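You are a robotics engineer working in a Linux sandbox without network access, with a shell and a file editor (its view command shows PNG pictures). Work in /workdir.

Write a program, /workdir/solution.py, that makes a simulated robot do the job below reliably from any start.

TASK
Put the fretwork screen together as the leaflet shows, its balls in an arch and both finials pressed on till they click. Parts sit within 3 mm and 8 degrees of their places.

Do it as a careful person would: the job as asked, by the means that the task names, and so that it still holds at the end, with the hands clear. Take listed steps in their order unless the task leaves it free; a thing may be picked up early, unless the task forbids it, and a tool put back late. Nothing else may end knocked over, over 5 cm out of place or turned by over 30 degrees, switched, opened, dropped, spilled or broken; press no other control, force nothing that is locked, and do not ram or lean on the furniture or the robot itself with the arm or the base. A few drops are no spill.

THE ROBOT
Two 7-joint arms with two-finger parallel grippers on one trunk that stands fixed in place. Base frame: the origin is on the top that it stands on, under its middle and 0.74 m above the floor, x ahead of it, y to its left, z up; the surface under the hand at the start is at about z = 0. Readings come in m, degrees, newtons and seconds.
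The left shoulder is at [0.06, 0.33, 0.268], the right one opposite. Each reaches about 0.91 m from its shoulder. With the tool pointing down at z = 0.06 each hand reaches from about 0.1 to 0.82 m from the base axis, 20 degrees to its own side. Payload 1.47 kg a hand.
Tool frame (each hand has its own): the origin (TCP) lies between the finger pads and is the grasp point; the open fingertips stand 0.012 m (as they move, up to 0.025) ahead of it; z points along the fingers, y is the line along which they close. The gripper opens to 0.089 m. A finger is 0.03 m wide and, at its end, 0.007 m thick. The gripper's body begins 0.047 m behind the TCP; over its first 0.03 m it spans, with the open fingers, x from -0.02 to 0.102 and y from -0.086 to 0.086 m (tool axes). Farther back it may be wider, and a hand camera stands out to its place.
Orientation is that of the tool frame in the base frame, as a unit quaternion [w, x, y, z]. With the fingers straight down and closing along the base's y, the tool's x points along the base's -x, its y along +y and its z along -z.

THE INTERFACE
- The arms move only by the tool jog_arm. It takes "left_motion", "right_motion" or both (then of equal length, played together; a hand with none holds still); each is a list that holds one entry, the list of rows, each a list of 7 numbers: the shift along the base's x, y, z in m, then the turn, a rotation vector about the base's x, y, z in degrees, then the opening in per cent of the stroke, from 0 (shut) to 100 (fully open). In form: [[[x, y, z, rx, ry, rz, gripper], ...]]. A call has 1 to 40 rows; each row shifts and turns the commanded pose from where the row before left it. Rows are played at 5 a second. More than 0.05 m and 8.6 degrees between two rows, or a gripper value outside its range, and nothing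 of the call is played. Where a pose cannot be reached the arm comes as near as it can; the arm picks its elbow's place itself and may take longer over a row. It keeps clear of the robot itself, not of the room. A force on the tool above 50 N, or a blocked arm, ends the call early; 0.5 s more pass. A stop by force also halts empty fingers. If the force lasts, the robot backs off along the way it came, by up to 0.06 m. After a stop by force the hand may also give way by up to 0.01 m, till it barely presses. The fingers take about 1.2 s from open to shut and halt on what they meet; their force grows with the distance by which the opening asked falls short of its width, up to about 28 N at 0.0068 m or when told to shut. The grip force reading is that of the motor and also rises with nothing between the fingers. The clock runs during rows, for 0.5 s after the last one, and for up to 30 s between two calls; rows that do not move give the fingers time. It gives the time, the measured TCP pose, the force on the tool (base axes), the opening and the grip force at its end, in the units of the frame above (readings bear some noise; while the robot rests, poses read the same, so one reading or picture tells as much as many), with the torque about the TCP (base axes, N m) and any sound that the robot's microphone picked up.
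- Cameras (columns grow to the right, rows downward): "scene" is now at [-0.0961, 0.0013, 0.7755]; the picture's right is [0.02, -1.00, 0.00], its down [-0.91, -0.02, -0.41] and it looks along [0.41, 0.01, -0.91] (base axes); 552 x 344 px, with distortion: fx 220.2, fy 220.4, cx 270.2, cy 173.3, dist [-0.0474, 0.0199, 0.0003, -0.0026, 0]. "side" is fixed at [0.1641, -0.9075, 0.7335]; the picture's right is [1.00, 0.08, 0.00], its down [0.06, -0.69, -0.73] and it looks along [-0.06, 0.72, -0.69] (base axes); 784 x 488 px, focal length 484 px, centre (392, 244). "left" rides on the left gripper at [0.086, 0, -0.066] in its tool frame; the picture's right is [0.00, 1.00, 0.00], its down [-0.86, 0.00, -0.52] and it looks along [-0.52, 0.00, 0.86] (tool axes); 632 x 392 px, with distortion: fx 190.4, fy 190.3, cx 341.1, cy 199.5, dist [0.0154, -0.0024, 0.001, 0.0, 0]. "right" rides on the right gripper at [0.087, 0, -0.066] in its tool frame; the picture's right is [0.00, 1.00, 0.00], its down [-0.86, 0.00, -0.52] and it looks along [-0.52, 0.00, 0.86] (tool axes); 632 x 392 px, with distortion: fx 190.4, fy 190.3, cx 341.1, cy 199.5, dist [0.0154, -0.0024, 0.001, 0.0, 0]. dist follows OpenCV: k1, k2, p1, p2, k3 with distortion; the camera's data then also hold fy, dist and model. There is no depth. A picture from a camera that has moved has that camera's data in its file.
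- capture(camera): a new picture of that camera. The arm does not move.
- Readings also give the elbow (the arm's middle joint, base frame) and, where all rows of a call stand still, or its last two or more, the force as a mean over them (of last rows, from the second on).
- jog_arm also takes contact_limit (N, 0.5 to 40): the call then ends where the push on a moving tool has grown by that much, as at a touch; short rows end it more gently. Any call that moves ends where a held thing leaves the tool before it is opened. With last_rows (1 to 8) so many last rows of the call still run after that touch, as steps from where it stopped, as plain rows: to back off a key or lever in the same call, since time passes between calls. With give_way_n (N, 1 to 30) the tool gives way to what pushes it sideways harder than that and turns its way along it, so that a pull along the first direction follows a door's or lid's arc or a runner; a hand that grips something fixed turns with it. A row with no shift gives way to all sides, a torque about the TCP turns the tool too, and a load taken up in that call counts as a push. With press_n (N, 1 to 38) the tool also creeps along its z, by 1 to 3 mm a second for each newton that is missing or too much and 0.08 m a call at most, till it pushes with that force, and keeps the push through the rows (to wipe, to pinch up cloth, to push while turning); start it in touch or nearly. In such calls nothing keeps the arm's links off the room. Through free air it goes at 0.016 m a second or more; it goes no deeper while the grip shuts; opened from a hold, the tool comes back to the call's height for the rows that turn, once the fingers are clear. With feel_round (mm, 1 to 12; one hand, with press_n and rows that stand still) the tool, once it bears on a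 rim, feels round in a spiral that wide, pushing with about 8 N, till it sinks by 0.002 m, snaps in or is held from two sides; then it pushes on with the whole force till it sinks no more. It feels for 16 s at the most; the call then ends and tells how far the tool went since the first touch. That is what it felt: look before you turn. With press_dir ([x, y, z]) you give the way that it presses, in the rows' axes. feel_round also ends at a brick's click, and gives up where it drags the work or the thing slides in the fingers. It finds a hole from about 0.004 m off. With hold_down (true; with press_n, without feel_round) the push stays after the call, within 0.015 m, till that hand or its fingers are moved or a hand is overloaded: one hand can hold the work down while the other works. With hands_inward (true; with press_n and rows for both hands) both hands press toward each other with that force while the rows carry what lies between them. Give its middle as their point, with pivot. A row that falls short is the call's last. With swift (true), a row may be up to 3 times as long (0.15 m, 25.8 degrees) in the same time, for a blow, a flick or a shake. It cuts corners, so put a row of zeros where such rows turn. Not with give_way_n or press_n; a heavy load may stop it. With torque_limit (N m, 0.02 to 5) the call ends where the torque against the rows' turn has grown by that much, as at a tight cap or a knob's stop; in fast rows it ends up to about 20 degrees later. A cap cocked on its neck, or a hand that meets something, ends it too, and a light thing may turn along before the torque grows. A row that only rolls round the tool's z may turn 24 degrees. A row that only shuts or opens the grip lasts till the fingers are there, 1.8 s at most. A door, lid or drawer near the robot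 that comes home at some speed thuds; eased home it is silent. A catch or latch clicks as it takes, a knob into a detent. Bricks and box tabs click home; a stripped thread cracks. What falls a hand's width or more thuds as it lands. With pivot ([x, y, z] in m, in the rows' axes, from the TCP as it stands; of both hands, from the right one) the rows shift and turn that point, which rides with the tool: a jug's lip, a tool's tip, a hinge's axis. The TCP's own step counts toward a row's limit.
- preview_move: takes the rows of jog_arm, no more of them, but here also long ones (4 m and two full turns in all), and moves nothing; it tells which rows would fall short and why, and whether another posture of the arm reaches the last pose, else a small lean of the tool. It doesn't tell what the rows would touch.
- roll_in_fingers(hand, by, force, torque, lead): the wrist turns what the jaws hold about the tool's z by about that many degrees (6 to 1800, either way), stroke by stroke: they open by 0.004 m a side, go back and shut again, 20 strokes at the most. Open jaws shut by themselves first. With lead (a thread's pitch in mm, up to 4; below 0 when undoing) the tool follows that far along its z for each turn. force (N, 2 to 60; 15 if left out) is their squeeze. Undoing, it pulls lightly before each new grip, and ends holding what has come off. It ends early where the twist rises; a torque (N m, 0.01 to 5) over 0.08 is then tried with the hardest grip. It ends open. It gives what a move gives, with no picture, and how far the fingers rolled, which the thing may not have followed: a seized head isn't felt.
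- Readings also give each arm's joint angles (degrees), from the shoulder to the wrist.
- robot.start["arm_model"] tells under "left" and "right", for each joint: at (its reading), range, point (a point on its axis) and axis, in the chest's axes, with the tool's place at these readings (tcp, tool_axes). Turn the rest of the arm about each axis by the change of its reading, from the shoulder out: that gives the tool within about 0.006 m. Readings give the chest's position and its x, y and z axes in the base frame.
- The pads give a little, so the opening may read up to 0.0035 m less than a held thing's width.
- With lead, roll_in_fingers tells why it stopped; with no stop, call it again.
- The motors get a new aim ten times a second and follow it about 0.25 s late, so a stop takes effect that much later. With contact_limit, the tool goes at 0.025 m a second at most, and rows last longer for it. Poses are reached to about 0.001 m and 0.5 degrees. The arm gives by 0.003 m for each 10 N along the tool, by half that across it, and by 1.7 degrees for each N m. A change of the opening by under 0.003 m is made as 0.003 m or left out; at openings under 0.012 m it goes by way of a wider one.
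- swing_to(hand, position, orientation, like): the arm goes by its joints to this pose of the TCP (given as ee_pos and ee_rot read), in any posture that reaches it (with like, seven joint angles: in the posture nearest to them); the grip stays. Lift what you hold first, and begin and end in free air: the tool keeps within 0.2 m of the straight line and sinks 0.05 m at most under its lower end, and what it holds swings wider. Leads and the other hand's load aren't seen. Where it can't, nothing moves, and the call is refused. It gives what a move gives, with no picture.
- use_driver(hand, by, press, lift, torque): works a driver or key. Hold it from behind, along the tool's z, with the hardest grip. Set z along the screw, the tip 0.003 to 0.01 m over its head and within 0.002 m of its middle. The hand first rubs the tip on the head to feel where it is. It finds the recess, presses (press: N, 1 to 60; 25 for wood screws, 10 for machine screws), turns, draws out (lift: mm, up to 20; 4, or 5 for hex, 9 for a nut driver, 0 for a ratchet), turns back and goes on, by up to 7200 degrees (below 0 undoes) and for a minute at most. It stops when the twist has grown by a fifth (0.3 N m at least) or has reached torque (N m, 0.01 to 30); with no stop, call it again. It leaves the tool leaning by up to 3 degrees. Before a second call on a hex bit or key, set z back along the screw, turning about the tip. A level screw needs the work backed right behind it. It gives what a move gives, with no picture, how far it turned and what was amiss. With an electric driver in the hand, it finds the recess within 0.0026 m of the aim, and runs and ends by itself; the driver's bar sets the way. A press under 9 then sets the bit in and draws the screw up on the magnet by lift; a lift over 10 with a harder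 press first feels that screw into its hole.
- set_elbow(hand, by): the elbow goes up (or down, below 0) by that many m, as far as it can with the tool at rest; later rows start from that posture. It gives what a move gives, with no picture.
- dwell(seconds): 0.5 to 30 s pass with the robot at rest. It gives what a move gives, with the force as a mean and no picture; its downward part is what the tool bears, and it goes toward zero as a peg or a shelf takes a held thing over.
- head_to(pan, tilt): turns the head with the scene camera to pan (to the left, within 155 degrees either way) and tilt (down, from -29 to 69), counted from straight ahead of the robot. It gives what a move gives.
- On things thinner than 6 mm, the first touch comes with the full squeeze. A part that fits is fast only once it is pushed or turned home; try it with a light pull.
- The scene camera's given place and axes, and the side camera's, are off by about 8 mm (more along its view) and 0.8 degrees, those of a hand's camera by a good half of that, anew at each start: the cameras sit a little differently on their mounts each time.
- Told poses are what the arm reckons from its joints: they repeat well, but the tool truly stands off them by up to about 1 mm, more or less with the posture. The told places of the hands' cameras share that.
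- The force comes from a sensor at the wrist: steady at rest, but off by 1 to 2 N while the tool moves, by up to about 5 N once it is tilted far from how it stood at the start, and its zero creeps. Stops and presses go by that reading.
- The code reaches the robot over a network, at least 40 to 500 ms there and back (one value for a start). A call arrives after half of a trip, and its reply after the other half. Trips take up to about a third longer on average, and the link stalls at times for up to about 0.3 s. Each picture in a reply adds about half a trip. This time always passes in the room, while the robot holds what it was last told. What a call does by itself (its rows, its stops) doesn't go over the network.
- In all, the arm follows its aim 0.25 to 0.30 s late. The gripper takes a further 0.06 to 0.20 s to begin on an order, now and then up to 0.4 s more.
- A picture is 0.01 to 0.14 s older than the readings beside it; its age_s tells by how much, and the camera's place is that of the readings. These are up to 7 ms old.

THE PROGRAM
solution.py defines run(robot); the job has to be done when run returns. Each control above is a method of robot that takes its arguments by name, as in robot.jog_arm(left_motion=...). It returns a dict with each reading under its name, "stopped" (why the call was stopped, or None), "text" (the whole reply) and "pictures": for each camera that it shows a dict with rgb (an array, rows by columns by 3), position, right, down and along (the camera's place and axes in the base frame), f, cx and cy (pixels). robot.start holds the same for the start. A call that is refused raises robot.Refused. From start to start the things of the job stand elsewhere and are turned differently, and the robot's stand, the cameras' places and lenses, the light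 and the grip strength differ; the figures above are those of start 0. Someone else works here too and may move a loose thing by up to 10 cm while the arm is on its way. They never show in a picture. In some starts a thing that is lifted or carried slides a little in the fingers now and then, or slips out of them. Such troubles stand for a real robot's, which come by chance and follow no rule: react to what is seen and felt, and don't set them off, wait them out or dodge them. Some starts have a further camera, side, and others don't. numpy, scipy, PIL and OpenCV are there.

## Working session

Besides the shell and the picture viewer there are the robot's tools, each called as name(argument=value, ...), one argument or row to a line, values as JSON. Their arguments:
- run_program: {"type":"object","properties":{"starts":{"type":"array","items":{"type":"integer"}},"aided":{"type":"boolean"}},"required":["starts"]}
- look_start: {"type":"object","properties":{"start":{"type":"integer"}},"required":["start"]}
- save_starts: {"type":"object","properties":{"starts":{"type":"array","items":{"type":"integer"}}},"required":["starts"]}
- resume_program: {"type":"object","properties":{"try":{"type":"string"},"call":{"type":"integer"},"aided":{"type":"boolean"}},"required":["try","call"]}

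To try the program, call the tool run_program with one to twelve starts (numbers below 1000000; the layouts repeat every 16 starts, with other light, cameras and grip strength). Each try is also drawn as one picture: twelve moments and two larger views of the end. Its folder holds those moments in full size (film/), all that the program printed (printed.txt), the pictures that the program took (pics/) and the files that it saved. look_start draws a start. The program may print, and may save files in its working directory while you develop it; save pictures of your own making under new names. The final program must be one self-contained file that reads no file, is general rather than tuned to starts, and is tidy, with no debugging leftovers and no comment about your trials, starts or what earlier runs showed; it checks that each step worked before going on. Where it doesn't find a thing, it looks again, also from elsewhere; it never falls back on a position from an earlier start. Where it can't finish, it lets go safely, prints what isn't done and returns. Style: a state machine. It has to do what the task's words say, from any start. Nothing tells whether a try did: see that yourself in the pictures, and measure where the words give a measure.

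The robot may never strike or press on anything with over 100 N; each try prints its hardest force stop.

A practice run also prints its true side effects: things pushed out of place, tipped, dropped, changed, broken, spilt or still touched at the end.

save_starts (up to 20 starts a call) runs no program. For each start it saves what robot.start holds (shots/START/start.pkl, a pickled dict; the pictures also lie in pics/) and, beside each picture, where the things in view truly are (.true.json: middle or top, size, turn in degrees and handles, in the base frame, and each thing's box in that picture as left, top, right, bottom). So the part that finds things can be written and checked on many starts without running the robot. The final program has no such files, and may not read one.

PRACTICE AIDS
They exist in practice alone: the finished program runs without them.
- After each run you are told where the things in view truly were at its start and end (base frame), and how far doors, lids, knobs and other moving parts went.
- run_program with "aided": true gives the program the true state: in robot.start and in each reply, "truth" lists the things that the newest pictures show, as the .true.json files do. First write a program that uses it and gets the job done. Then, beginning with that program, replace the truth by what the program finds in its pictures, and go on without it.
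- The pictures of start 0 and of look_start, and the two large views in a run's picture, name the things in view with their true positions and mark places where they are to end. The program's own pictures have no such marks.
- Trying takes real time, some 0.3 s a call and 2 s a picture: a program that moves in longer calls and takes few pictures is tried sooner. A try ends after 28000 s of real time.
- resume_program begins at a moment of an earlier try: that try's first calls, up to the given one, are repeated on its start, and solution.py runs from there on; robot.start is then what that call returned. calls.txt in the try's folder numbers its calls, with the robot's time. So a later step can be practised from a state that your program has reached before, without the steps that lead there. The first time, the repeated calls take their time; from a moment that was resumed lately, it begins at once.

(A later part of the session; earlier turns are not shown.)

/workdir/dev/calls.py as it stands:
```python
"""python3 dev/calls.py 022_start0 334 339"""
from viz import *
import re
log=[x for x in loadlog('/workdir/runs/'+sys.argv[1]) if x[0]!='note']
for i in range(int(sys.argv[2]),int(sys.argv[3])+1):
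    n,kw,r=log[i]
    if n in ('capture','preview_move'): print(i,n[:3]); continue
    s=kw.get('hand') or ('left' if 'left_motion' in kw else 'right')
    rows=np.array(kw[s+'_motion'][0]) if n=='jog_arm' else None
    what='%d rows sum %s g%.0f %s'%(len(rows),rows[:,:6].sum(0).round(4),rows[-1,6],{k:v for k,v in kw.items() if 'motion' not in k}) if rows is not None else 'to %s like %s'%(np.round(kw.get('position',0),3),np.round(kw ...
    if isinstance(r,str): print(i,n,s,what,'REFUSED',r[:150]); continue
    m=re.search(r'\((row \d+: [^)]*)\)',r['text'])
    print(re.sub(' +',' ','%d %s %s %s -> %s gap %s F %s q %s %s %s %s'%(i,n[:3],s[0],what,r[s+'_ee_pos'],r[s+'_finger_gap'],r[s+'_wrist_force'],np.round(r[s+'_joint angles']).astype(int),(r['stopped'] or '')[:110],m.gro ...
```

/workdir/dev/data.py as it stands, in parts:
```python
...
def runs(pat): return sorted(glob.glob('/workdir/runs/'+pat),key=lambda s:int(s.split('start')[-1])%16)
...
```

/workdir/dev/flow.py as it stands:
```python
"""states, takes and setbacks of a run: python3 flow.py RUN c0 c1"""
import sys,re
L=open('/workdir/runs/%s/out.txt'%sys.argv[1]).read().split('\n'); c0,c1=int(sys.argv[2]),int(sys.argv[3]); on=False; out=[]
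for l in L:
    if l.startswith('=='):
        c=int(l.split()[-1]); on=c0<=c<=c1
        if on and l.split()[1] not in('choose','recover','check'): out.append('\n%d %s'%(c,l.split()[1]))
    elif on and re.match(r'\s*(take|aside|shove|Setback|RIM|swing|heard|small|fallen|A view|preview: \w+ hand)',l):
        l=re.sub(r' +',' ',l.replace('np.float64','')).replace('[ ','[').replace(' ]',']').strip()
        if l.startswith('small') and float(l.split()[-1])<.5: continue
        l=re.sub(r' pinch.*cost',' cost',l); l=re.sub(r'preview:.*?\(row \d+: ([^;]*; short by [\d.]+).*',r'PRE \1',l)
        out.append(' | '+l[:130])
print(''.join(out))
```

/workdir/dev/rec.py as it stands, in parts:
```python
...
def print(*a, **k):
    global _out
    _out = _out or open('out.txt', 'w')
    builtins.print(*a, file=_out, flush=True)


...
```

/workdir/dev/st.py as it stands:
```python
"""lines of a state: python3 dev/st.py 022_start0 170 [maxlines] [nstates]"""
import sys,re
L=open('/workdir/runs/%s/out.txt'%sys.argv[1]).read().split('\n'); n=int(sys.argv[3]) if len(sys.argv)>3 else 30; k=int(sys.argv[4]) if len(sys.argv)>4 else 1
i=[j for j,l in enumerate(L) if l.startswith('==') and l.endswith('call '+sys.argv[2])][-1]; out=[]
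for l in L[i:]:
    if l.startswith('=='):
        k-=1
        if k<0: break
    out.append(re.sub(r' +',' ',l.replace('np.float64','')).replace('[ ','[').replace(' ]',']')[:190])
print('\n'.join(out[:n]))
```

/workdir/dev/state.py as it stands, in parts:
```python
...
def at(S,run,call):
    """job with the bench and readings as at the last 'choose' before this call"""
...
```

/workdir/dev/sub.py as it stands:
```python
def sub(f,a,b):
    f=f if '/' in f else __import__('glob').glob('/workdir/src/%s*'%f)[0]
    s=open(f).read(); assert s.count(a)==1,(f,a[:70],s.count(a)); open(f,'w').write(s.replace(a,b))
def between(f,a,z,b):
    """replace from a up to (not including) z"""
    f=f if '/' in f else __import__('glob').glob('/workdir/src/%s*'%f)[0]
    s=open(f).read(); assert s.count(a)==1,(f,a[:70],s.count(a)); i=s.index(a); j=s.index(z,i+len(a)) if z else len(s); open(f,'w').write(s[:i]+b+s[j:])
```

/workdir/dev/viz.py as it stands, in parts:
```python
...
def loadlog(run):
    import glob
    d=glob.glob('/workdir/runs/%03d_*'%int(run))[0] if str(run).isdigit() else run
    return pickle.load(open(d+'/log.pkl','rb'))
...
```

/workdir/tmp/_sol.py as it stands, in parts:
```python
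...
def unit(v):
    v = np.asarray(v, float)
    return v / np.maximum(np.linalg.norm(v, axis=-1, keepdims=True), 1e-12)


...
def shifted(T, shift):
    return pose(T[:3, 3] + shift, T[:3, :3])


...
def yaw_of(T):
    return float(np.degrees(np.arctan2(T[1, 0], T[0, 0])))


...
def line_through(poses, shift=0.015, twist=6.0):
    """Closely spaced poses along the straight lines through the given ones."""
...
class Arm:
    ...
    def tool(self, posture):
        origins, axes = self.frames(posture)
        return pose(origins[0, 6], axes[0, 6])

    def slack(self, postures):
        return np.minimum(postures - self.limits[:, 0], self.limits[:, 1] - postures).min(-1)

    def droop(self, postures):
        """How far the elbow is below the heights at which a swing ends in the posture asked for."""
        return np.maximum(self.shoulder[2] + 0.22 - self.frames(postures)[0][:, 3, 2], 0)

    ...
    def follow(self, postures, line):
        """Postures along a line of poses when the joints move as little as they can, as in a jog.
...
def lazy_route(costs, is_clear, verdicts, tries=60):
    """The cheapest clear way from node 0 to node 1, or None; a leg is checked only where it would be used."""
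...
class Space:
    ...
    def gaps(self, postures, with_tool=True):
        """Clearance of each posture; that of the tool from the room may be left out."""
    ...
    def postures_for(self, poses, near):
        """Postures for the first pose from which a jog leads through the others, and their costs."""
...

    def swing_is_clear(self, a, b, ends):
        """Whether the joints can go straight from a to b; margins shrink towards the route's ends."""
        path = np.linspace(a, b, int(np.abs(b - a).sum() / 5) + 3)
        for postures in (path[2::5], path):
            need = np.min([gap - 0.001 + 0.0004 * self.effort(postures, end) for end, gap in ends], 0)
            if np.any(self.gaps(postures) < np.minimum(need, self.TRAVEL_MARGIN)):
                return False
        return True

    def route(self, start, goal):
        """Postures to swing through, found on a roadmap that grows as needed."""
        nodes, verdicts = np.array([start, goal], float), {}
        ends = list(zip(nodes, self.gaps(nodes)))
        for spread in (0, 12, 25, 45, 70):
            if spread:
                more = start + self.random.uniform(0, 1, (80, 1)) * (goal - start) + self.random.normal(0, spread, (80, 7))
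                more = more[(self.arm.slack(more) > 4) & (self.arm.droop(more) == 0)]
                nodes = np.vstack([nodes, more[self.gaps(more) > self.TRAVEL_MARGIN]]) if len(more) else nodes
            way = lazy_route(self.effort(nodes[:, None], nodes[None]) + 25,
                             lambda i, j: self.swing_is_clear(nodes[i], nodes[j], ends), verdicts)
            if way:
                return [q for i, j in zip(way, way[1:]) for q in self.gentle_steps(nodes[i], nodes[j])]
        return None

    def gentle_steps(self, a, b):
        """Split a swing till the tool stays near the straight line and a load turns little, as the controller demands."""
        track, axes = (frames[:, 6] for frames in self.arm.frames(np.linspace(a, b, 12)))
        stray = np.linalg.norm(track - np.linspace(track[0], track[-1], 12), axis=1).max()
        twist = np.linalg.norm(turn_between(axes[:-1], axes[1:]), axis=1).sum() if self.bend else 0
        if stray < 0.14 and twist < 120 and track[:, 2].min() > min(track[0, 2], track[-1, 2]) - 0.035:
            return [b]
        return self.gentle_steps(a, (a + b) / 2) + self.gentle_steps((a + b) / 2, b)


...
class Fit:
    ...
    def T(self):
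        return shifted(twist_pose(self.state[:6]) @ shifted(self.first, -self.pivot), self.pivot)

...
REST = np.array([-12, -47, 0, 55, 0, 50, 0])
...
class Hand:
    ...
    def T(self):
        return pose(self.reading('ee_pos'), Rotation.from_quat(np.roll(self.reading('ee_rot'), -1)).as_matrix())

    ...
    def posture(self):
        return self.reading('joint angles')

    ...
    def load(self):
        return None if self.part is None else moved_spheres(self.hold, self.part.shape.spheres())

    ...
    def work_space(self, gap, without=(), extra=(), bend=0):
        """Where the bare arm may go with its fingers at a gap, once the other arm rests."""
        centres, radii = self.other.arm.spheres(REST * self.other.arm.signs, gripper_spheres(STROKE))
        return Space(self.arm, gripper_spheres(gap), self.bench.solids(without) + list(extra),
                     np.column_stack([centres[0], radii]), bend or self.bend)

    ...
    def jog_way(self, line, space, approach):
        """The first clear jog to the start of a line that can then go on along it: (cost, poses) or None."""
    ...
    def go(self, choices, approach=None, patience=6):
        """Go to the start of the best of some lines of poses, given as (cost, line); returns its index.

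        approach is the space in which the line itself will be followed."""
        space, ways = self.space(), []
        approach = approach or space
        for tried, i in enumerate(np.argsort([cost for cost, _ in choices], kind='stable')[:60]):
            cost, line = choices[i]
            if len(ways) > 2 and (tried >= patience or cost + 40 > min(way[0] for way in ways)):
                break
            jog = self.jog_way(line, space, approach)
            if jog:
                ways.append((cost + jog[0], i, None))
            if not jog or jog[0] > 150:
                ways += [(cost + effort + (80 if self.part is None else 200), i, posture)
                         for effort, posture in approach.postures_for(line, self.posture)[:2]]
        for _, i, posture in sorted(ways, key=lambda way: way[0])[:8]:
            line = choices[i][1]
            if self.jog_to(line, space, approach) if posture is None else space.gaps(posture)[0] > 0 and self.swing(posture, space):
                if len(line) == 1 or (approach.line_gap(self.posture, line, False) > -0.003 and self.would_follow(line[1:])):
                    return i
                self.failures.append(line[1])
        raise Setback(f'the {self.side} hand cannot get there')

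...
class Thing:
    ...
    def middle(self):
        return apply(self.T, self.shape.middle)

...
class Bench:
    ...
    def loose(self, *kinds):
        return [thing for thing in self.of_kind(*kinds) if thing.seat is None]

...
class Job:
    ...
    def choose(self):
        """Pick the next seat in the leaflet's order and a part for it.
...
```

View /workdir/tmp/o.png

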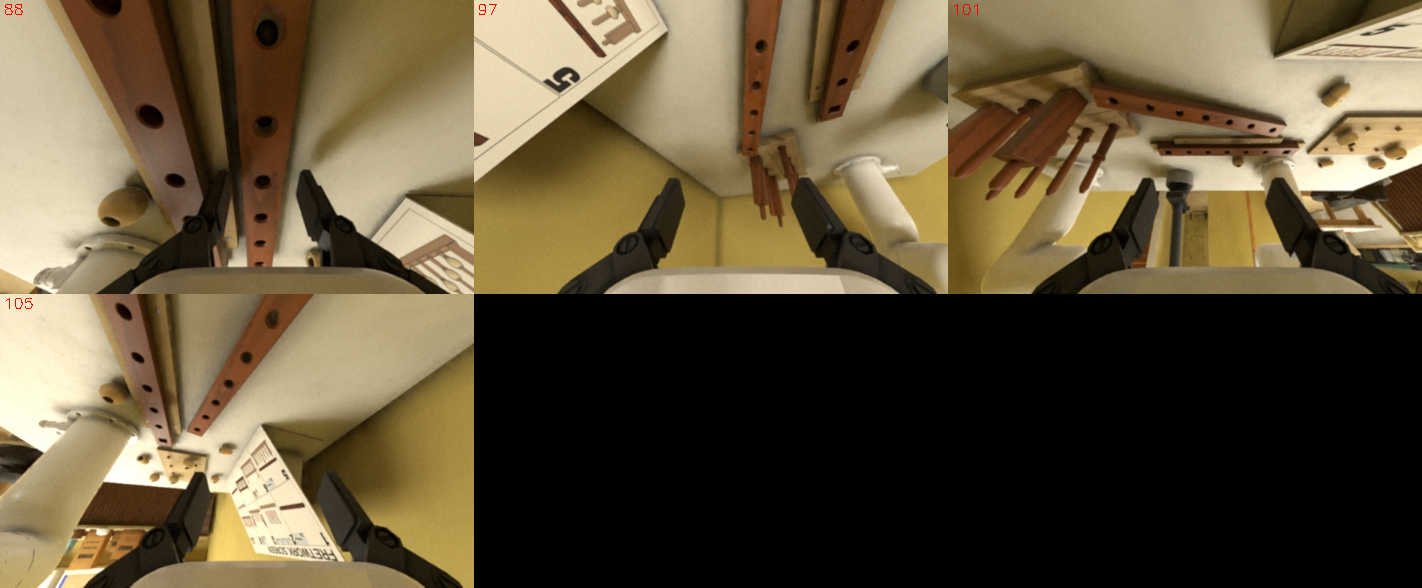

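```bash
cd /workdir/dev; grep -h "^   top rail" ../runs/02[2-8]_*/out.txt | awk '$3>0.6{print $4}' | sort | tr '\n' ' '; echo; python3 st.py 028_start3 558 12 2 | cut -c1-260; python3 calls.py 028_start3 556 593 | cut -c1-200; cat data.py | head -60
```

```text
q0.13 q0.27 q0.28 q0.29 q0.30 q0.30 q0.30 q0.30 q0.30 q0.30 q0.30 q0.31 q0.31 q0.32 q0.33 q0.37 q0.44 q0.46 q0.46 q0.46 q0.47 q0.47 q0.47 q0.47 q0.47 q0.47 q0.48 q0.76 q0.76 q0.77 q0.79 q0.80 q0.80 q0.80 q0.80 q0.80 q0.80 q0.80 q0.81 q0.81 q0.81 q0.81 q0.81 q0.81 q0.81 q0.81 q0.82 q0.82 q0.82 q0.83 q0.83 q0.83 q0.83 q0.83 q0.84 q0.84 q0.84 q0.86 q0.86 q0.87 q0.87 q0.87 q0.87 q0.88 q0.88 q0.88 q0.90 q0.90 q0.90 q0.90 q0.91 q0.92 q0.92 q0.92 q0.92 q0.92 q0.93 q0.93 q0.94 q0.94 q0.94 q0.96 q0.96 
== fetch None clock 822.2 cpu 92 call 558
Setback: the right hand cannot get there
== recover None clock 824.6 cpu 92 call 559
556 jog r 1 rows sum [0. 0. -0.002 0. 0. 0. ] g0 {} -> [0.1909, 0.1072, 0.2331] gap 0.0 F [-1.5, -2.2, 18.6] q [79 -3 -6 120 0 62 104] snap
557 jog r 7 rows sum [-0.0014 -0.0029 0.0401 -0.9664 0.3776 0.0178] g0 {} -> [0.1892, 0.1008, 0.2609] gap 0.0 F [-0.4, 0.2, -0.8] q [78 -4 -5 116 0 69 104] 
558 cap
559 jog r 2 rows sum [0. 0. 0. 0. 0. 0.] g54 {} -> [0.1892, 0.1009, 0.2606] gap 0.0479 F [-0.6, 0.1, -0.8] q [78 -4 -5 116 0 69 104] 
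560 jog r 2 rows sum [0. 0. 0. 0. 0. 0.] g100 {} -> [0.1892, 0.1009, 0.2606] gap 0.0888 F [-0.5, 0.3, -0.9] q [78 -4 -5 116 0 69 104] 
561 swi r to [0.338 -0.352 0.256] like [0. -30. -7. 138. 2. 82. 66.] -> [0.3373, -0.3523, 0.2562] gap 0.0888 F [-1.0, -0.1, -1.0] q [-1 -30 -6 138 2 82 65] 
562 swi r to [0.097 -0.45 0.21 ] like [-78. -55. -9. 160. 4. 96. 27.] -> [0.0974, -0.45, 0.2097] gap 0.0888 F [-0.3, 0.0, -0.8] q [-77 -55 -10 160 3 96 28] 
563 jog r 1 rows sum [0. 0. 0. 0. 0. 0.] g100 {} -> [0.0974, -0.4501, 0.2098] gap 0.0888 F [-0.4, 0.0, -0.9] q [-77 -55 -10 160 3 96 28] 
564 cap
565 pre
566 jog r 13 rows sum [0.0502 0.0168 -0.0001 -0.0016 -0.0415 89.721 ] g100 {} -> [0.1476, -0.4334, 0.2095] gap 0.0888 F [-1.0, 0.3, -0.2] q [-39 -50 2 158 -6 95 -17] 
567 jog r 1 rows sum [0. 0. 0. 0. 0. 0.] g100 {} -> [0.1475, -0.4334, 0.2096] gap 0.0888 F [-0.9, 0.1, -0.3] q [-39 -50 2 158 -6 95 -17] 
568 cap
569 pre
570 jog r 3 rows sum [0.0025 0.0063 0.0001 0.2071 -0.1895 10.4518] g100 {} -> [0.1497, -0.4274, 0.2098] gap 0.0888 F [-1.0, -0.1, -0.4] q [-35 -53 3 159 -7 95 -23] 
571 jog r 1 rows sum [0. 0. 0. 0. 0. 0.] g100 {} -> [0.1498, -0.4274, 0.2098] gap 0.0888 F [-1.2, 0.2, -0.2] q [-35 -52 3 159 -7 95 -23] 
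572 cap
573 jog r 2 rows sum [0. 0. 0. 0. 0. 0.] g54 {} -> [0.1498, -0.4274, 0.2098] gap 0.0479 F [-1.1, 0.1, -0.4] q [-35 -52 3 159 -7 95 -23] 
574 swi r to [0.167 -0.444 0.066] like [-113. 29. 74. 146. -27. 86. -162.] -> [0.1674, -0.4434, 0.0652] gap 0.0479 F [-1.6, 0.2, -0.3] q [-113 29 74 146 -26 86 -162] 
575 pre
576 swi r to [0.167 -0.444 0.066] like [-111. 27. 73. 146. -25. 85. -164.] -> [0.167, -0.4435, 0.0654] gap 0.0479 F [-1.3, 0.2, -0.2] q [-113 29 74 146 -26 86 -162] 
577 pre
578 jog r 10 rows sum [0. 0. 0.05 0. 0. 0. ] g54 {'contact_limit': 12} -> [0.1671, -0.4436, 0.1151] gap 0.0479 F [-1.5, 0.1, -0.2] q [-128 35 92 145 -26 97 -158] 
579 jog r 2 rows sum [0. 0. 0. 0. 0. 0.] g100 {} -> [0.1672, -0.4436, 0.115] gap 0.0885 F [-1.2, 0.0, -0.2] q [-128 35 92 145 -26 97 -158] 
580 swi r to [0.121 -0.55 0.159] like [-104. -8. 46. 140. -12. 88. -106.] -> [0.1206, -0.5499, 0.1589] gap 0.0885 F [-1.3, 0.1, -0.4] q [-100 -8 42 140 -12 88 -105] 
581 swi r to [0.097 -0.45 0.21 ] like [-100. -55. 8. 160. 12. 98. 12.] -> [0.0964, -0.4494, 0.21] gap 0.0885 F [-0.6, 0.1, -1.0] q [-102 -55 10 160 13 99 11] 
582 jog r 1 rows sum [0. 0. 0. 0. 0. 0.] g100 {} -> [0.0964, -0.4495, 0.21] gap 0.0885 F [-0.6, -0.1, -0.9] q [-102 -55 10 159 13 99 11] 
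583 cap
584 pre
585 jog r 13 rows sum [0.0508 0.017 -0.0003 -0.1073 -0.0766 89.9825] g100 {} -> [0.1471, -0.433, 0.2101] gap 0.0885 F [-1.0, 0.2, -0.2] q [-64 -55 22 158 4 95 -34] 
586 jog r 1 rows sum [0. 0. 0. 0. 0. 0.] g100 {} -> [0.1471, -0.433, 0.2101] gap 0.0885 F [-1.2, 0.1, -0.2] q [-64 -54 22 158 4 95 -34] 
587 cap
588 pre
589 jog r 3 rows sum [-0.0033 -0.0052 -0.0004 0.0287 -0.0435 -9.8713] g100 {} -> [0.1436, -0.438, 0.2097] gap 0.0885 F [-0.9, 0.3, -0.1] q [-68 -52 20 157 5 95 -29] 
590 jog r 1 rows sum [0. 0. 0. 0. 0. 0.] g100 {} -> [0.1435, -0.4379, 0.2097] gap 0.0885 F [-0.9, 0.1, -0.3] q [-68 -52 20 157 5 95 -29] 
591 cap
592 jog r 2 rows sum [0. 0. 0. 0. 0. 0.] g54 {} -> [0.1435, -0.4379, 0.2096] gap 0.0484 F [-0.8, 0.1, -0.3] q [-68 -52 20 157 5 95 -29] 
593 jog r 10 rows sum [0.0177 -0.0102 0.0457 0. 0. 0. ] g54 {'contact_limit': 12} -> [0.1623, -0.4478, 0.255] gap 0.0484 F [-1.0, -0.1, -0.4] q [-69 -48 21 148 4 100 -28] 
from viz import *
import glob
def replay(S,run):
    """-> body, head view, {side:[views]}, truth list"""
    log=loadlog(run); bench=S.Bench(); b=S.Body(Fake(log),bench); views={'left':[],'right':[],'scene':[]}; truth={}
    for c in ('scene','left','right'): b.view(c,b.robot.start['pictures'][c])
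    for n,kw,r in log:
        if n=='note' or isinstance(r,str): continue
        for t in r.get('truth',[]) or []:
            truth[(t['name'],tuple(np.round(t['centre'],2)))]=t
        if n=='start': continue
        if n=='capture':
            c=kw['camera']; pic=unpack(r)['pictures'][c]
            if c=='scene': views[c].append(b.view(c,pic))
            else:
                h=b.hands[c=='right']; b.robot.capture=lambda camera:{'pictures':{camera:pic}}; views[c].append(h.look())
        else: b.readings.update(r)
    return b,views,list(truth.values())
def runs(pat): return sorted(glob.glob('/workdir/runs/'+pat),key=lambda s:int(s.split('start')[-1])%16)
def coarse_rail(S,head):
    rails=[T for _,T in S.plank_poses([head],'red',S.SHAPES['top rail'].high,2)]
    return max(rails,key=lambda T:S.colour_map([head],'pale',S.apply(T,S.lattice((-.1,.1,.01),(-.03,.031,.06),.01))).mean())
def calibrate(S,h,views,rail,n=4):
    shape=S.SHAPES['bottom rail']; vs=views[:n]
    for v in views: v.T=v.told; v.wobble=np.array((3,.3))
    T=S.plank_poses(vs,'red',shape.high,1,near=rail[:3,3],radius=.032)[0][1]
    f=S.Fit(shape,T,vs,(8,8,.3,.1,.1,3),reach=.012,mount=(5,5,5,.6,.6,.6))
    for v in vs: v.T=v.told@f.mount; v.wobble=np.array((.5,.1))
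    g=S.Fit(shape,f.T,vs,(8,8,.3,.1,.1,3),reach=.004,mount=(5,5,5,.6,.6,.6))
    h.correction=f.mount@g.mount
    for v in views: v.T=v.told@h.correction; v.wobble=np.array((.6,.1))
    return g
def prepared(S,run):
    b,views,truth=replay(S,run); rail=coarse_rail(S,views['scene'][0]); fits={}
    for h in b.hands: fits[h.side]=calibrate(S,h,views[h.side],rail)
    return b,views,truth,fits
def rectify(view,o,u,v,ur,vr,res):
    us=np.arange(ur[0],ur[1],res); vs=np.arange(vr[1],vr[0],-res)
    G=np.array(o)+us[None,:,None]*np.array(u)+vs[:,None,None]*np.array(v)
    px,ok=view.project(G)
    return cv2.remap(np.ascontiguousarray(view.rgb[...,::-1]),px[...,0].astype(np.float32),px[...,1].astype(np.float32),cv2.INTER_CUBIC)
def gridded(im,ur,vr,res,grid=0.005):
    im=(255*(im/max(np.percentile(im,99),1)).clip(0,1)**0.7).astype(np.uint8); ov=im.copy()
    for k in range(-100,100):
        t=k*grid; r=int(round((vr[1]-t)/res)); c=int(round((t-ur[0])/res))
        cv2.line(ov,(0,r),(9999,r),(255,0,0),1); cv2.line(ov,(c,0),(c,9999),(255,0,0),1)
        if k%2==0: cv2.putText(im,'%g'%round(t*1000,1),(0,r),0,.35,(255,255,255))
    return cv2.addWeighted(im,.8,ov,.2,0)
def events(S,run,calls=None):
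    """yields dicts for each note('fit',...) with the last view"""
    log=loadlog(run); bench=S.Bench(); b=S.Body(Fake(log),bench); view=None; n=0; truth=[]; early={'left':[],'right':[]}
    for c in ('scene','left','right'): b.view(c,b.robot.start['pictures'][c])
    has=any(x[0]=='note' and x[1][0]=='correction' for x in log) and int(run.split('/')[-1][:3])>20
    for name,kw,r in log[1:]:
        if name=='note':
            if kw[0]=='correction' and has: b.hands[kw[1]=='right'].correction=kw[2]
            if kw[0]=='fit' and (calls is None or n in calls):
                if callable(view): view=view()
                yield dict(tag=kw[1],kind=kw[2],T=kw[3],extra=kw[4:],view=view,call=n,truth=truth,body=b,hand=h)
            continue
```

```bash
cd /workdir/dev; cat > whygo.py <<'EOF'
"""python3 whygo.py RUN CALL : replay choose+fetch offline and tell why go fails"""
from state import *
import sys
S=build.load()
job=at(S,sys.argv[1],int(sys.argv[2]))
for p in job.bench.loose('top rail',*S.SMALL_PARTS): p.stays_in_reach=True
print(job.choose().__name__, job.part.kind, job.part.middle.round(3), job.hand.side, job.seat and job.seat.kind, 'q',job.hand.posture.round(), job.hand.T[:3,3].round(3))
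hand,part,P=job.hand,job.part,job.plan
hand.body.readings[hand.side+'_finger_gap']=P.ways[0].opening
space=hand.space(); approach=hand.work_space(P.ways[0].opening,[part],bend=P.bend)
print('start gap',space.gaps(hand.posture).round(4),'bend',P.bend)
for w in P.ways:
    jog=hand.jog_way(w.line,space,approach); ps=approach.postures_for(w.line,hand.posture)[:2]
    print(round(w.cost),w.opening,w.line[1][:3,2].round(2),round(S.yaw_of(w.line[1])),'jog',jog and round(jog[0]),[(round(e),q.round().astype(int).tolist(),space.gaps(q)[0].round(4),space.route(hand.posture,q) is not None) for e,q in ps])
EOF
for a in "028_start8 405" "028_start11 92" "028_start13 285" "028_start3 558"; do python3 whygo.py $a | grep -v "^==" | cut -c1-220; done; python3 flow.py 028_start8 380 490 | cut -c1-250;  python3 flow.py 028_start11 70 130 | cut -c1-250
```

```text
fetch ball [0.095 0.075 0.017] left ball q [ 14. -47.   1.  55.  -2.  50.   1.] [0.024 0.337 1.051]
start gap [0.04] bend 1
268 0.057 [ 0.21 -0.2  -0.96] -45 jog None [(369, [-53, 54, 136, 177, -63, 55, 91], np.float64(0.0106), False), (405, [144, -72, -60, 176, -76, 77, 99], np.float64(0.0106), False)]
fetch ball [ 0.126 -0.192  0.016] right ball q [-11. -47.   1.  56.  -2.  50.   1.] [ 0.023 -0.321  1.05 ]
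start gap [0.04] bend 1
267 0.057 [ 0.64 -0.35 -0.69] -32 jog None [(176, [43, -41, 85, 162, 14, 65, 131], np.float64(0.0257), False), (178, [46, -30, 78, 163, 2, 63, 142], np.float64(0.0257), False)]
332 0.046 [ 0.38 -0.34 -0.86] -46 jog None [(301, [48, -47, 64, 168, 21, 65, 124], np.float64(0.0028), False), (301, [56, -38, 52, 169, 10, 62, 134], np.float64(0.0028), True)]
451 0.046 [ 0.38 -0.34 -0.86] 134 jog None [(288, [56, -38, 52, 169, 10, 62, -46], np.float64(0.0028), False), (290, [68, -31, 37, 169, -2, 61, -36], np.float64(0.0028), False)]
fetch finial [ 0.114 -0.417  0.012] right None q [ 78.  -4.  -5. 116.  -0.  69. 104.] [0.189 0.101 0.261]
start gap [0.0329] bend 1
149 0.048 [-0.33  0.18 -0.93] -29 jog None []

389 place | swing refused [-88. 22. 154. 141. 3. 50. 125.]
405 fetch | Setback: the left hand cannot get there
406 search | small ball [0.0944 0.0749 0.0159] 1 0.88
419 fetch | Setback: the left hand cannot get there
421 search | small ball [0.0943 0.075 0.0158] 1 0.84 | small ball [0.2159 -0.442 0.0301] 88 0.57
435 fetch | Setback: the left hand cannot get there
437 search | small ball [0.0943 0.075 0.0159] 0 0.94
451 fetch | Setback: the left hand cannot get there
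453 search | small ball [0.0943 0.075 0.0161] 1 0.89 | small ball [0.2146 -0.4418 0.0301] 88 0.6
467 fetch | Setback: the left hand cannot get there
469 search | small ball [0.0943 0.0749 0.0159] 1 0.91
483 fetch | take ball left lean 15 cost 183 opening 0.057 z [0.15 -0.22 -0.96] yaw -60 q [142. -87. -67. 178. -82. 86. 80.]

78 search | small finial [0.2547 -0.6219 0.0246] 96 0.71
92 fetch | Setback: the right hand cannot get there
93 search | small ball [0.1153 -0.4197 0.0175] 64 0.87
105 fetch | take ball right lean 42 cost 281 opening 0.057 z [-0.12 0.45 -0.88] yaw 77 q [-10. -55. -65. 166. -36. 81. -112.]
118 put_aside | aside ball [0.106 -0.411 0.011] -> [0.359 -0.651 0.011]
130 search | small ball [0.3703 -0.6605 0.0171] 65 0.95Traceback (most recent call last):
  File "/workdir/dev/whygo.py", line 7, in <module>
    print(job.choose().__name__, job.part.kind, job.part.middle.round(3), job.hand.side, job.seat and job.seat.kind, 'q',job.hand.posture.round(), job.hand.T[:3,3].round(3))
          ~~~~~~~~~~^^
  File "/workdir/tmp/_sol.py", line 2243, in choose
    if self.assign(part, seat):
       ~~~~~~~~~~~^^^^^^^^^^^^
  File "/workdir/tmp/_sol.py", line 2215, in assign
    return self.use(hand)
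           ~~~~~~~~^^^^^^
  File "/workdir/tmp/_sol.py", line 2083, in use
    hand.other.rest()
    ~~~~~~~~~~~~~~~^^
  File "/workdir/tmp/_sol.py", line 1219, in rest
    if np.abs(self.posture - posture).max() < 15 or self.swing(posture, self.space()):
                                                    ~~~~~~~~~~^^^^^^^^^^^^^^^^^^^^^^^
  File "/workdir/tmp/_sol.py", line 1201, in swing
    reply = self.body.call('swing_to', hand=self.side, position=T[:3, 3].tolist(), like=step.tolist(),
                           orientation=np.roll(Rotation.from_matrix(T[:3, :3]).as_quat(), 1).tolist())
  File "/workdir/tmp/_sol.py", line 1062, in call
    reply = getattr(self.robot, control)(**arguments)
            ~~~~~~~^^^^^^^^^^^^^^^^^^^^^
AttributeError: 'R' object has no attribute 'swing_to'
```

```bash
cd /workdir/dev; cat > refs.py <<'EOF'
"""refused swings: python3 refs.py '028_*'"""
from data import *
S=build.load()
for d in runs(sys.argv[1]):
    log=[x for x in loadlog(d) if x[0]!='note']; rd=dict(log[0][2]); last=None
    for i,(n,kw,r) in enumerate(log):
        if isinstance(r,str):
            if n=='swing_to':
                h=kw['hand']; q=np.array(rd[h+'_joint angles']); txt=r[:150] if r!=last else '"'; last=r
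                print(d[-11:],i,'from',q.round().astype(int).tolist(),'to',np.round(kw['like']).astype(int).tolist(),np.round(rd[h+'_ee_pos'],2).tolist(),np.round(kw['position'],2).tolist(),'gap %.3f'%rd[h+'_finger_gap'],txt)
        elif i: rd.update(r)
EOF
python3 refs.py '028_*' | cut -c1-330
```

```text
/028_start3 136 from [-77, 18, 83, 152, 17, 75, -159] to [-76, -14, 70, 164, 72, 63, -158] [0.2, -0.2, 0.1] [0.31, -0.23, 0.05] gap 0.035 it found no way there; nothing moved
/028_start3 137 from [-77, 18, 83, 152, 17, 75, -159] to [-127, 12, 118, 166, 55, 42, -147] [0.2, -0.2, 0.1] [0.31, -0.23, 0.05] gap 0.035 "
/028_start3 138 from [-77, 18, 83, 152, 17, 75, -159] to [-57, -8, 80, 142, -5, 67, -99] [0.2, -0.2, 0.1] [0.33, -0.26, 0.1] gap 0.035 "
/028_start3 139 from [-77, 18, 83, 152, 17, 75, -159] to [-61, 0, 89, 143, 11, 68, -88] [0.2, -0.2, 0.1] [0.27, -0.17, 0.09] gap 0.035 "
/028_start3 140 from [-77, 18, 83, 152, 17, 75, -159] to [-71, 2, 93, 148, 18, 75, -78] [0.2, -0.2, 0.1] [0.22, -0.19, 0.09] gap 0.035 "
/028_start3 141 from [-77, 18, 83, 152, 17, 75, -159] to [-70, -1, 94, 147, 2, 80, -73] [0.2, -0.2, 0.1] [0.22, -0.26, 0.09] gap 0.035 "
/028_start3 144 from [-68, 24, 104, 150, -30, 74, 18] to [-55, 37, 105, 170, -91, 79, 155] [0.26, -0.22, 0.08] [0.3, -0.21, 0.05] gap 0.035 "
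/028_start3 145 from [-68, 24, 104, 150, -30, 74, 18] to [-33, -3, 82, 157, -41, 60, 68] [0.26, -0.22, 0.08] [0.3, -0.26, 0.06] gap 0.035 "
/028_start5 305 from [-35, -15, -4, 165, 15, 64, 36] to [-97, -55, 112, 116, 31, 144, -27] [0.21, -0.38, 0.07] [0.21, -0.15, 0.2] gap 0.035 it found no way there; nothing moved
/028_start5 306 from [-35, -15, -4, 165, 15, 64, 36] to [-98, -52, 114, 116, 32, 143, -24] [0.21, -0.38, 0.07] [0.21, -0.15, 0.2] gap 0.035 "
/028_start5 308 from [-35, -15, -4, 165, 15, 64, 36] to [-97, -55, 112, 116, 31, 144, -27] [0.21, -0.38, 0.07] [0.21, -0.15, 0.2] gap 0.035 "
/028_start5 309 from [-35, -15, -4, 165, 15, 64, 36] to [-98, -52, 114, 116, 32, 143, -24] [0.21, -0.38, 0.07] [0.21, -0.15, 0.2] gap 0.035 "
/028_start8 391 from [-90, -4, 93, 132, 17, 86, 135] to [-88, 22, 154, 141, 3, 50, 125] [0.33, -0.25, 0.15] [0.19, 0.05, 0.22] gap 0.034 it found no way there; nothing moved
/028_start8 579 from [92, 15, -88, 152, 2, 70, 121] to [98, -19, -46, 139, -17, 73, 148] [0.23, -0.36, 0.06] [0.27, -0.11, 0.17] gap 0.034 "
/028_start8 580 from [92, 15, -88, 152, 2, 70, 121] to [113, -36, -52, 135, -20, 66, 158] [0.23, -0.36, 0.06] [0.26, -0.01, 0.25] gap 0.034 "
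028_start11 502 from [45, -48, 25, 164, 145, -53, 72] to [16, -78, 116, 153, 137, -26, 154] [0.26, -0.27, 0.24] [0.17, -0.01, 0.22] gap 0.026 it found no way there; nothing moved
028_start11 505 from [39, -45, 52, 166, 136, -44, 96] to [14, -74, 118, 154, 129, -29, 162] [0.27, -0.2, 0.26] [0.17, -0.01, 0.22] gap 0.026 "
028_start11 506 from [39, -45, 52, 166, 136, -44, 96] to [16, -79, 115, 152, 139, -25, 151] [0.27, -0.2, 0.26] [0.17, -0.01, 0.22] gap 0.026 "
028_start11 510 from [38, -45, 63, 163, 129, -42, 104] to [14, -74, 118, 154, 129, -29, 162] [0.25, -0.13, 0.29] [0.17, -0.01, 0.22] gap 0.026 "
028_start11 511 from [38, -45, 63, 163, 129, -42, 104] to [16, -79, 115, 152, 139, -25, 151] [0.25, -0.13, 0.29] [0.17, -0.01, 0.22] gap 0.026 "
028_start13 338 from [72, 27, -85, 148, 42, 79, 153] to [57, -5, -34, 133, 2, 95, 162] [0.28, -0.32, 0.06] [0.26, -0.23, 0.18] gap 0.035 it found no way there; nothing moved
028_start13 339 from [72, 27, -85, 148, 42, 79, 153] to [82, -17, -48, 134, 8, 85, 166] [0.28, -0.32, 0.06] [0.26, -0.13, 0.2] gap 0.035 "
028_start13 340 from [72, 27, -85, 148, 42, 79, 153] to [88, -7, -67, 141, 6, 80, 158] [0.28, -0.32, 0.06] [0.27, -0.21, 0.12] gap 0.035 "
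028_start13 341 from [72, 27, -85, 148, 42, 79, 153] to [54, -17, -14, 128, 3, 94, 167] [0.28, -0.32, 0.06] [0.26, -0.14, 0.26] gap 0.035 "
```

```bash
cd /workdir/dev; python3 - <<'EOF'
from sub import *
between('10',"    def route(self, start, goal):","    def gentle_steps",'''    def retreats(self, posture):
        """Postures on the straight ways of the tool up and back from one."""
        T = self.arm.tool(posture)
        return np.vstack([self.arm.follow(posture, line_through([T, shifted(T, 0.24 * way)], 0.03))[0, 2::2]
                          for way in (Z, -T[:3, 2], unit(Z + X))])

    def route(self, start, goal):
        """Postures to swing through, found on a roadmap that grows as needed."""
        nodes, verdicts = np.array([start, goal], float), {}
        ends = list(zip(nodes, self.gaps(nodes)))
        for spread in (0, 12, 25, 45, 70):
            if spread:
                more = start + self.random.uniform(0, 1, (80, 1)) * (goal - start) + self.random.normal(0, spread, (80, 7))
                more = np.vstack([more, self.retreats(start), self.retreats(goal)]) if spread == 12 else more
                more = more[(self.arm.slack(more) > 4) & (self.arm.droop(more) == 0)]
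                nodes = np.vstack([nodes, more[self.gaps(more) > self.margins(more, ends)]]) if len(more) else nodes
            way = lazy_route(self.effort(nodes[:, None], nodes[None]) + 25,
                             lambda i, j: self.swing_is_clear(nodes[i], nodes[j], ends), verdicts)
            if way:
                return [q for i, j in zip(way, way[1:]) for q in self.gentle_steps(nodes[i], nodes[j])]
        return None

''')
between('10',"    def swing_is_clear(self, a, b, ends):","    def retreats",'''    def margins(self, postures, ends):
        """The clearance that postures need on a route; it shrinks towards the route's ends."""
        return np.minimum(np.min([gap - 0.001 + 0.0004 * self.effort(postures, end) for end, gap in ends], 0), self.TRAVEL_MARGIN)

    def swing_is_clear(self, a, b, ends):
        """Whether the joints can go straight from a to b."""
        path = np.linspace(a, b, int(np.abs(b - a).sum() / 5) + 3)
        return all(np.all(self.gaps(postures) >= self.margins(postures, ends)) for postures in (path[2::5], path))

''')
sub('50',"""            if not jog or jog[0] > 150:
                ways += [(cost + effort + (80 if self.part is None else 200), i, posture)
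                         for effort, posture in approach.postures_for(line, self.posture)[:2]]
""","""            if not jog or jog[0] > 150:
                postures = approach.postures_for(line, self.posture) or approach.postures_for(line, REST * self.arm.signs)
                ways += [(cost + effort + (80 if self.part is None else 200), i, posture) for effort, posture in postures[:2]]
""")
EOF
sed -i 's/ps=approach.postures_for(w.line,hand.posture)\[:2\]/ps=(approach.postures_for(w.line,hand.posture) or approach.postures_for(w.line,S.REST*hand.arm.signs))[:2]/' whygo.py
for a in "028_start8 405" "028_start13 285" "028_start3 558"; do python3 whygo.py $a 2>&1| grep -v "^==" | cut -c1-220; done
```

```text
fetch ball [0.095 0.075 0.017] left ball q [ 14. -47.   1.  55.  -2.  50.   1.] [0.024 0.337 1.051]
start gap [0.04] bend 1
268 0.057 [ 0.21 -0.2  -0.96] -45 jog None [(369, [-53, 54, 136, 177, -63, 55, 91], np.float64(0.0106), False), (405, [144, -72, -60, 176, -76, 77, 99], np.float64(0.0106), False)]
fetch ball [ 0.126 -0.192  0.016] right ball q [-11. -47.   1.  56.  -2.  50.   1.] [ 0.023 -0.321  1.05 ]
start gap [0.04] bend 1
267 0.057 [ 0.64 -0.35 -0.69] -32 jog None [(176, [43, -41, 85, 162, 14, 65, 131], np.float64(0.0257), False), (178, [46, -30, 78, 163, 2, 63, 142], np.float64(0.0257), False)]
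332 0.046 [ 0.38 -0.34 -0.86] -46 jog None [(301, [48, -47, 64, 168, 21, 65, 124], np.float64(0.0028), False), (301, [56, -38, 52, 169, 10, 62, 134], np.float64(0.0028), True)]
451 0.046 [ 0.38 -0.34 -0.86] 134 jog None [(288, [56, -38, 52, 169, 10, 62, -46], np.float64(0.0028), False), (290, [68, -31, 37, 169, -2, 61, -36], np.float64(0.0028), False)]
fetch finial [ 0.114 -0.417  0.012] right None q [ 78.  -4.  -5. 116.  -0.  69. 104.] [0.189 0.101 0.261]
start gap [0.0329] bend 1
149 0.048 [-0.33  0.18 -0.93] -29 jog None []
```

```bash
cd /workdir/dev; cat > whyroute.py <<'EOF'
from state import *
import sys,time
S=build.load(); np.set_printoptions(linewidth=200,suppress=True)
job=at(S,sys.argv[1],int(sys.argv[2]))
for p in job.bench.loose('top rail',*S.SMALL_PARTS): p.stays_in_reach=True
job.choose(); hand,part,P=job.hand,job.part,job.plan
hand.body.readings[hand.side+'_finger_gap']=P.ways[0].opening
space=hand.space(); approach=hand.work_space(P.ways[0].opening,[part],bend=P.bend)
w=P.ways[0]; ps=approach.postures_for(w.line,hand.posture) or approach.postures_for(w.line,S.REST*hand.arm.signs)
print(len(ps))
for e,q in ps[:2]:
    r=space.retreats(q); print(q.round(),space.gaps(q),hand.arm.droop(q))
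    ends=list(zip([hand.posture,q],space.gaps(np.array([hand.posture,q]))))
    for x in r:
        if np.isfinite(x).all(): print('  ',x.round(),space.gaps(x).round(4),hand.arm.droop(x).round(3),hand.arm.slack(x).round(),space.swing_is_clear(x,q,ends),space.swing_is_clear(hand.posture,x,ends))
EOF
python3 whyroute.py 028_start8 405;python3 whyroute.py 028_start13 285; python3 whyroute.py 028_start3 558
```

```text
3
[-53.  54. 136. 177. -63.  55.  91.] [0.0106] [0.0166]
   [-51.  65. 146. 172. -50.  69.  85.] [0.0146] [0.056] 9.0 False False
   [-48.  68. 153. 165. -42.  80.  82.] [0.0171] [0.066] 16.0 False False
   [-46.  66. 158. 155. -36.  87.  80.] [0.0198] [0.058] 17.0 False False
   [-45.  63. 162. 145. -33.  94.  78.] [0.0228] [0.042] 13.0 False False
   [-50.  67. 149. 174. -48.  71.  87.] [0.0215] [0.065] 7.0 False False
   [-45.  71. 158. 167. -37.  82.  87.] [0.0321] [0.078] 14.0 False False
   [-42.  70. 166. 158. -30.  90.  87.] [0.0308] [0.071] 9.0 False False
   [-40.  66. 171. 148. -25.  97.  87.] [0.04] [0.053] 4.0 False False
   [-60.  66. 138. 174. -58.  66.  77.] [0.0192] [0.066] 7.0 True False
   [-63.  72. 139. 168. -55.  74.  67.] [-0.003] [0.09] 13.0 False False
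   [-64.  73. 139. 160. -53.  80.  60.] [0.0309] [0.095] 21.0 False False
   [-64.  72. 139. 151. -52.  84.  53.] [0.04] [0.09] 30.0 False True
[144. -72. -60. 176. -76.  77.  99.] [0.0106] [0.1066]
   [146. -77. -46. 171. -61.  86.  95.] [0.0146] [0.12] 10.0 False True
   [149. -77. -36. 163. -51.  93.  93.] [0.0171] [0.113] 18.0 False True
   [152. -74. -29. 153. -45.  99.  92.] [0.0198] [0.094] 23.0 False True
   [154. -69. -24. 143. -40. 104.  90.] [0.0228] [0.07] 21.0 False True
   [146. -78. -43. 172. -59.  86.  97.] [0.0215] [0.123] 9.0 True True
   [151. -78. -31. 166. -47.  94.  98.] [0.0321] [0.116] 15.0 False True
   [155. -75. -22. 157. -38. 100.  99.] [0.04] [0.096] 20.0 False True
   [157. -69. -16. 147. -32. 105.  99.] [0.04] [0.069] 18.0 False True
   [135. -81. -53. 173. -69.  85.  86.] [0.0192] [0.143] 8.0 True False
   [132. -85. -48. 167. -64.  91.  76.] [-0.003] [0.159] 14.0 False False
   [131. -86. -45. 159. -62.  95.  68.] [0.0309] [0.16] 22.0 False True
   [131. -84. -43. 150. -60.  99.  62.] [0.04] [0.152] 31.0 False True
15
[ 43. -41.  85. 162.  14.  65. 131.] [0.0257] [0.]
   [ 54. -48.  69. 160.   9.  77. 126.] [0.0232] [0.01] 21.0 True False
   [ 58. -54.  59. 156.   4.  88. 120.] [0.0209] [0.026] 25.0 True False
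   [ 58. -57.  51. 150.  -1.  96. 115.] [0.0122] [0.033] 31.0 False False
   [ 57. -58.  46. 142.  -6. 103. 110.] [0.0155] [0.032] 39.0 False False
   [ 46. -43.  80. 154.  12.  76. 131.] [0.0195] [0.] 27.0 True False
   [ 45. -43.  79. 144.  10.  85. 131.] [0.0033] [0.] 37.0 False False
   [ 41. -41.  80. 133.   8.  94. 132.] [-0.0046] [0.] 43.0 False False
   [ 35. -40.  83. 120.   7. 102. 133.] [0.0208] [0.] 42.0 False False
   [ 49. -48.  70. 166.   8.  69. 122.] [0.0045] [0.009] 15.0 False False
   [ 48. -54.  58. 167.   1.  70. 113.] [-0.0049] [0.026] 14.0 False False
   [ 42. -58.  49. 165.  -7.  70. 104.] [0.0073] [0.035] 16.0 False False
   [ 35. -58.  41. 162. -14.  68.  96.] [0.04] [0.031] 19.0 False True
[ 46. -30.  78. 163.   2.  63. 142.] [0.0257] [0.]
   [ 60. -40.  62. 161.   2.  76. 133.] [0.0232] [0.] 20.0 True False
   [ 64. -47.  53. 156.  -1.  87. 127.] [0.0209] [0.] 25.0 True False
   [ 64. -51.  47. 150.  -5.  96. 121.] [0.0183] [0.008] 31.0 False False
   [ 63. -52.  42. 142.  -9. 104. 116.] [0.0155] [0.01] 39.0 False False
   [ 50. -31.  75. 154.   2.  75. 141.] [0.0195] [0.] 27.0 True False
   [ 49. -31.  75. 144.   2.  84. 141.] [0.0033] [0.] 34.0 False False
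   [ 45. -29.  78. 133.   1.  93. 142.] [-0.0046] [0.] 33.0 False False
   [ 37. -27.  86. 120.  -0. 101. 143.] [0.0208] [0.] 32.0 False False
   [ 54. -39.  62. 166.  -1.  68. 131.] [0.0045] [0.] 15.0 False False
   [ 54. -48.  50. 167.  -7.  71. 120.] [-0.0049] [0.] 14.0 False False
   [ 49. -52.  41. 165. -14.  71. 111.] [0.0073] [0.009] 16.0 False False
   [ 43. -53.  34. 161. -21.  70. 103.] [0.04] [0.008] 20.0 False True
0
```

```bash
cd /workdir/dev; python3 - <<'EOF'
from sub import *
sub('10',"""                more = np.vstack([more, self.retreats(start), self.retreats(goal)]) if spread == 12 else more
                more = more[(self.arm.slack(more) > 4) & (self.arm.droop(more) == 0)]
""","""                more = more[self.arm.droop(more) == 0]
                more = np.vstack([more, self.retreats(start), self.retreats(goal)]) if spread == 12 else more
                more = more[self.arm.slack(more) > 4]
""")
EOF
for a in "028_start8 405" "028_start8 435" "028_start13 285"; do python3 whygo.py $a 2>&1| grep -v "^==" | cut -c1-220; done; python3 flow.py 028_start15 0 350 | cut -c1-420; python3 st.py 028_start15 8 40 1 | cut -c1-150
```

```text
fetch ball [0.095 0.075 0.017] left ball q [ 14. -47.   1.  55.  -2.  50.   1.] [0.024 0.337 1.051]
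start gap [0.04] bend 1
268 0.057 [ 0.21 -0.2  -0.96] -45 jog None [(369, [-53, 54, 136, 177, -63, 55, 91], np.float64(0.0106), False), (405, [144, -72, -60, 176, -76, 77, 99], np.float64(0.0106), True)]
fetch ball [0.094 0.075 0.016] left ball q [106. -42.  -1. 155. 160. -48.  46.] [0.082 0.116 0.208]
start gap [0.0247] bend 1
269 0.057 [ 0.02 -0.01 -1.  ] -75 jog None [(183, [131, -46, -55, 167, -49, 55, 44], np.float64(0.0129), True), (210, [136, -52, -60, 166, -54, 60, 48], np.float64(0.0129), True)]
fetch ball [ 0.126 -0.192  0.016] right ball q [-11. -47.   1.  56.  -2.  50.   1.] [ 0.023 -0.321  1.05 ]
start gap [0.04] bend 1
267 0.057 [ 0.64 -0.35 -0.69] -32 jog None [(176, [43, -41, 85, 162, 14, 65, 131], np.float64(0.0257), False), (178, [46, -30, 78, 163, 2, 63, 142], np.float64(0.0257), False)]
332 0.046 [ 0.38 -0.34 -0.86] -46 jog None [(301, [48, -47, 64, 168, 21, 65, 124], np.float64(0.0028), False), (301, [56, -38, 52, 169, 10, 62, 134], np.float64(0.0028), True)]
451 0.046 [ 0.38 -0.34 -0.86] 134 jog None [(288, [56, -38, 52, 169, 10, 62, -46], np.float64(0.0028), False), (290, [68, -31, 37, 169, -2, 61, -36], np.float64(0.0028), False)]

0 orient
8 survey | small ball [0.3519 0.1593 0.0157] 2 0.94 | small ball [0.3425 -0.2108 0.0151] 1 0.86 | small ball [0.2648 -0.3544 0.0151] 4 0.81 | small ball [0.0927 -0.0608 0.0157] 3 0.78 | small ball [0.0982 -0.232 0.016] 2 0.76 | small finial [0.0951 -0.1674 0.0121] 98 0.73
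78 search | small finial [0.2242 0.1541 0.0312] 5 0.56 | small finial [0.2203 -0.2808 0.0234] 97 0.53 | small finial [0.4265 0.3985 0.0206] 2 0.53
92 search | small finial [0.2231 -0.2761 0.0247] 87 0.89 | small finial [0.2701 -0.329 0.0257] 104 0.75 | small finial [0.2674 -0.2951 0.0322] 2 0.59
106 search | small finial [0.2095 -0.3369 0.0119] 99 0.76 | small finial [0.2244 -0.2802 0.0246] 103 0.74 | small finial [0.138 -0.1273 0.0255] 96 0.54 | small finial [0.3465 -0.1855 0.0204] 1 0.53
118 search | small finial [0.4169 0.3978 0.0127] 96 0.69 | small finial [-0.1197 -0.5154 0.0125] 97 0.52 | small finial [0.2216 -0.2803 0.0245] 92 0.52
132 search | small finial [0.4201 0.3987 0.0126] 95 0.64 | small finial [0.2241 0.1622 0.0317] 5 0.54
143 search | small finial [0.4158 0.3948 0.0125] 96 0.54
154 search | small finial [0.3152 0.3806 0.0127] 89 0.57 | small finial [0.4108 0.3949 0.0126] 96 0.52
166 search | small finial [0.4053 0.395 0.0127] 96 0.95 | small finial [0.1383 -0.1059 0.0123] 97 0.66 | small finial [0.1506 0.1024 0.0125] 98 0.64 | small finial [0.3555 0.4284 0.0457] 2 0.53
177 search | Setback: no clear way for the right arm to its rest
180 search | Setback: no clear way for the right arm to its rest
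184 search | small finial [0.2663 -0.3252 0.0247] 95 0.66 | small finial [0.4413 0.0399 0.0128] 95 0.54
199 search | small finial [0.2224 -0.2769 0.0243] 83 0.94 | small finial [0.4982 0.6899 0.0128] 99 0.52
210 search | small finial [0.2209 -0.2798 0.0245] 95 0.82 | small finial [0.4224 0.4002 0.0215] 2 0.62
222 search | small finial [0.2295 0.2344 0.0124] 96 0.67 | small finial [0.4175 0.3958 0.0126] 94 0.51 | small finial [-0.1708 0.2726 0.0131] 92 0.51
236 search
250 search | small finial [0.2525 -0.3251 0.024] 99 0.68 | small finial [0.2128 -0.2696 0.0258] 95 0.53 | small finial [0.176 -0.2703 0.0248] 96 0.51
263 search | small finial [0.267 -0.3269 0.0242] 88 0.83 | small finial [0.2224 -0.2735 0.0246] 90 0.7
274 search
288 search | A view is left out: the left hand cannot get there | A view is left out: the left hand cannot get there | small finial [0.3475 -0.1864 0.0139] 95 0.9 | small finial [0.227 -0.27 0.0245] 99 0.69 | small finial [0.4432 0.0467 0.0131] 96 0.54
295 search | small finial [0.228 0.1069 0.0248] 98 0.55 | small finial [0.3451 -0.1854 0.0204] 1 0.51 | small finial [0.1804 -0.0796 0.0242] 95 0.5
310 search | small finial [0.2206 -0.2812 0.0235] 96 0.64
326 fetch | take top rail left lean 0 cost 11 opening 0.058 z [-0. 0. -1.] yaw -84 q [-18. -42. 65. 160. 50. 53. -80.]
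336 put_aside | aside top rail [0.279 0.143 0.] -> [0.51 0.28 0.]
349 search
== survey None clock 14.9 cpu 2 call 8
 preview: every row is in reach
 preview: every row is in reach
 preview: every row is in reach
 calibrated right q0.92 [0.19 0.1504 -0.] 90.00
 preview: every row is in reach
 preview: every row is in reach
 preview: every row is in reach
 preview: every row is in reach
 preview: every row is in reach
 calibrated left q0.93 [0.19 0.1498 0.] 90.39
 preview: every row is in reach
 upright low spindle [0.3146 0.4753] [(0.76), (0.68), (0.59), (0.07)] 88
 upright low spindle [0.3851 0.5147] [(0.7), (0.62), (0.52), (0.07)] 88
 upright middle spindle [0.3067 0.5348] [(0.65), (0.78), (0.66), (0.08)] 88
 upright post [0.3955 0.4409] [(0.15), (0.13), (0.14), (0.68)] 8
 upright post [0.3755 0.5895] [(0.08), (0.07), (0.1), (0.71)] 8
 upright high spindle [0.3226 0.4156] [(0.52), (0.56), (0.7), (0.06)] 1
 upright middle spindle [0.2988 0.5938] [(0.63), (0.77), (0.65), (0.05)] 2
 block 1.00 q0.58 [0.347 0.509]
 block -2.00 q0.05 [0.172 0.334]
 top rail 1.20 q0.84 [0.279 0.143]
 top rail 0.57 q0.92 [0.189 0.152]
 board 1.35 q0.84 [0.209 -0.206]
 board 0.63 q0.06 [-0.026 -0.62]
 small ball [0.3519 0.1593 0.0157] 2 0.94
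 small ball [0.3425 -0.2108 0.0151] 1 0.86
 small ball [0.2648 -0.3544 0.0151] 4 0.81
 small ball [0.0927 -0.0608 0.0157] 3 0.78
 small ball [0.0982 -0.232 0.016] 2 0.76
 small finial [0.0951 -0.1674 0.0121] 98 0.73
 small ball [0.2621 -0.3249 0.0286] 84 0.34
 small finial [0.2188 -0.2703 0.024] 85 0.31
```

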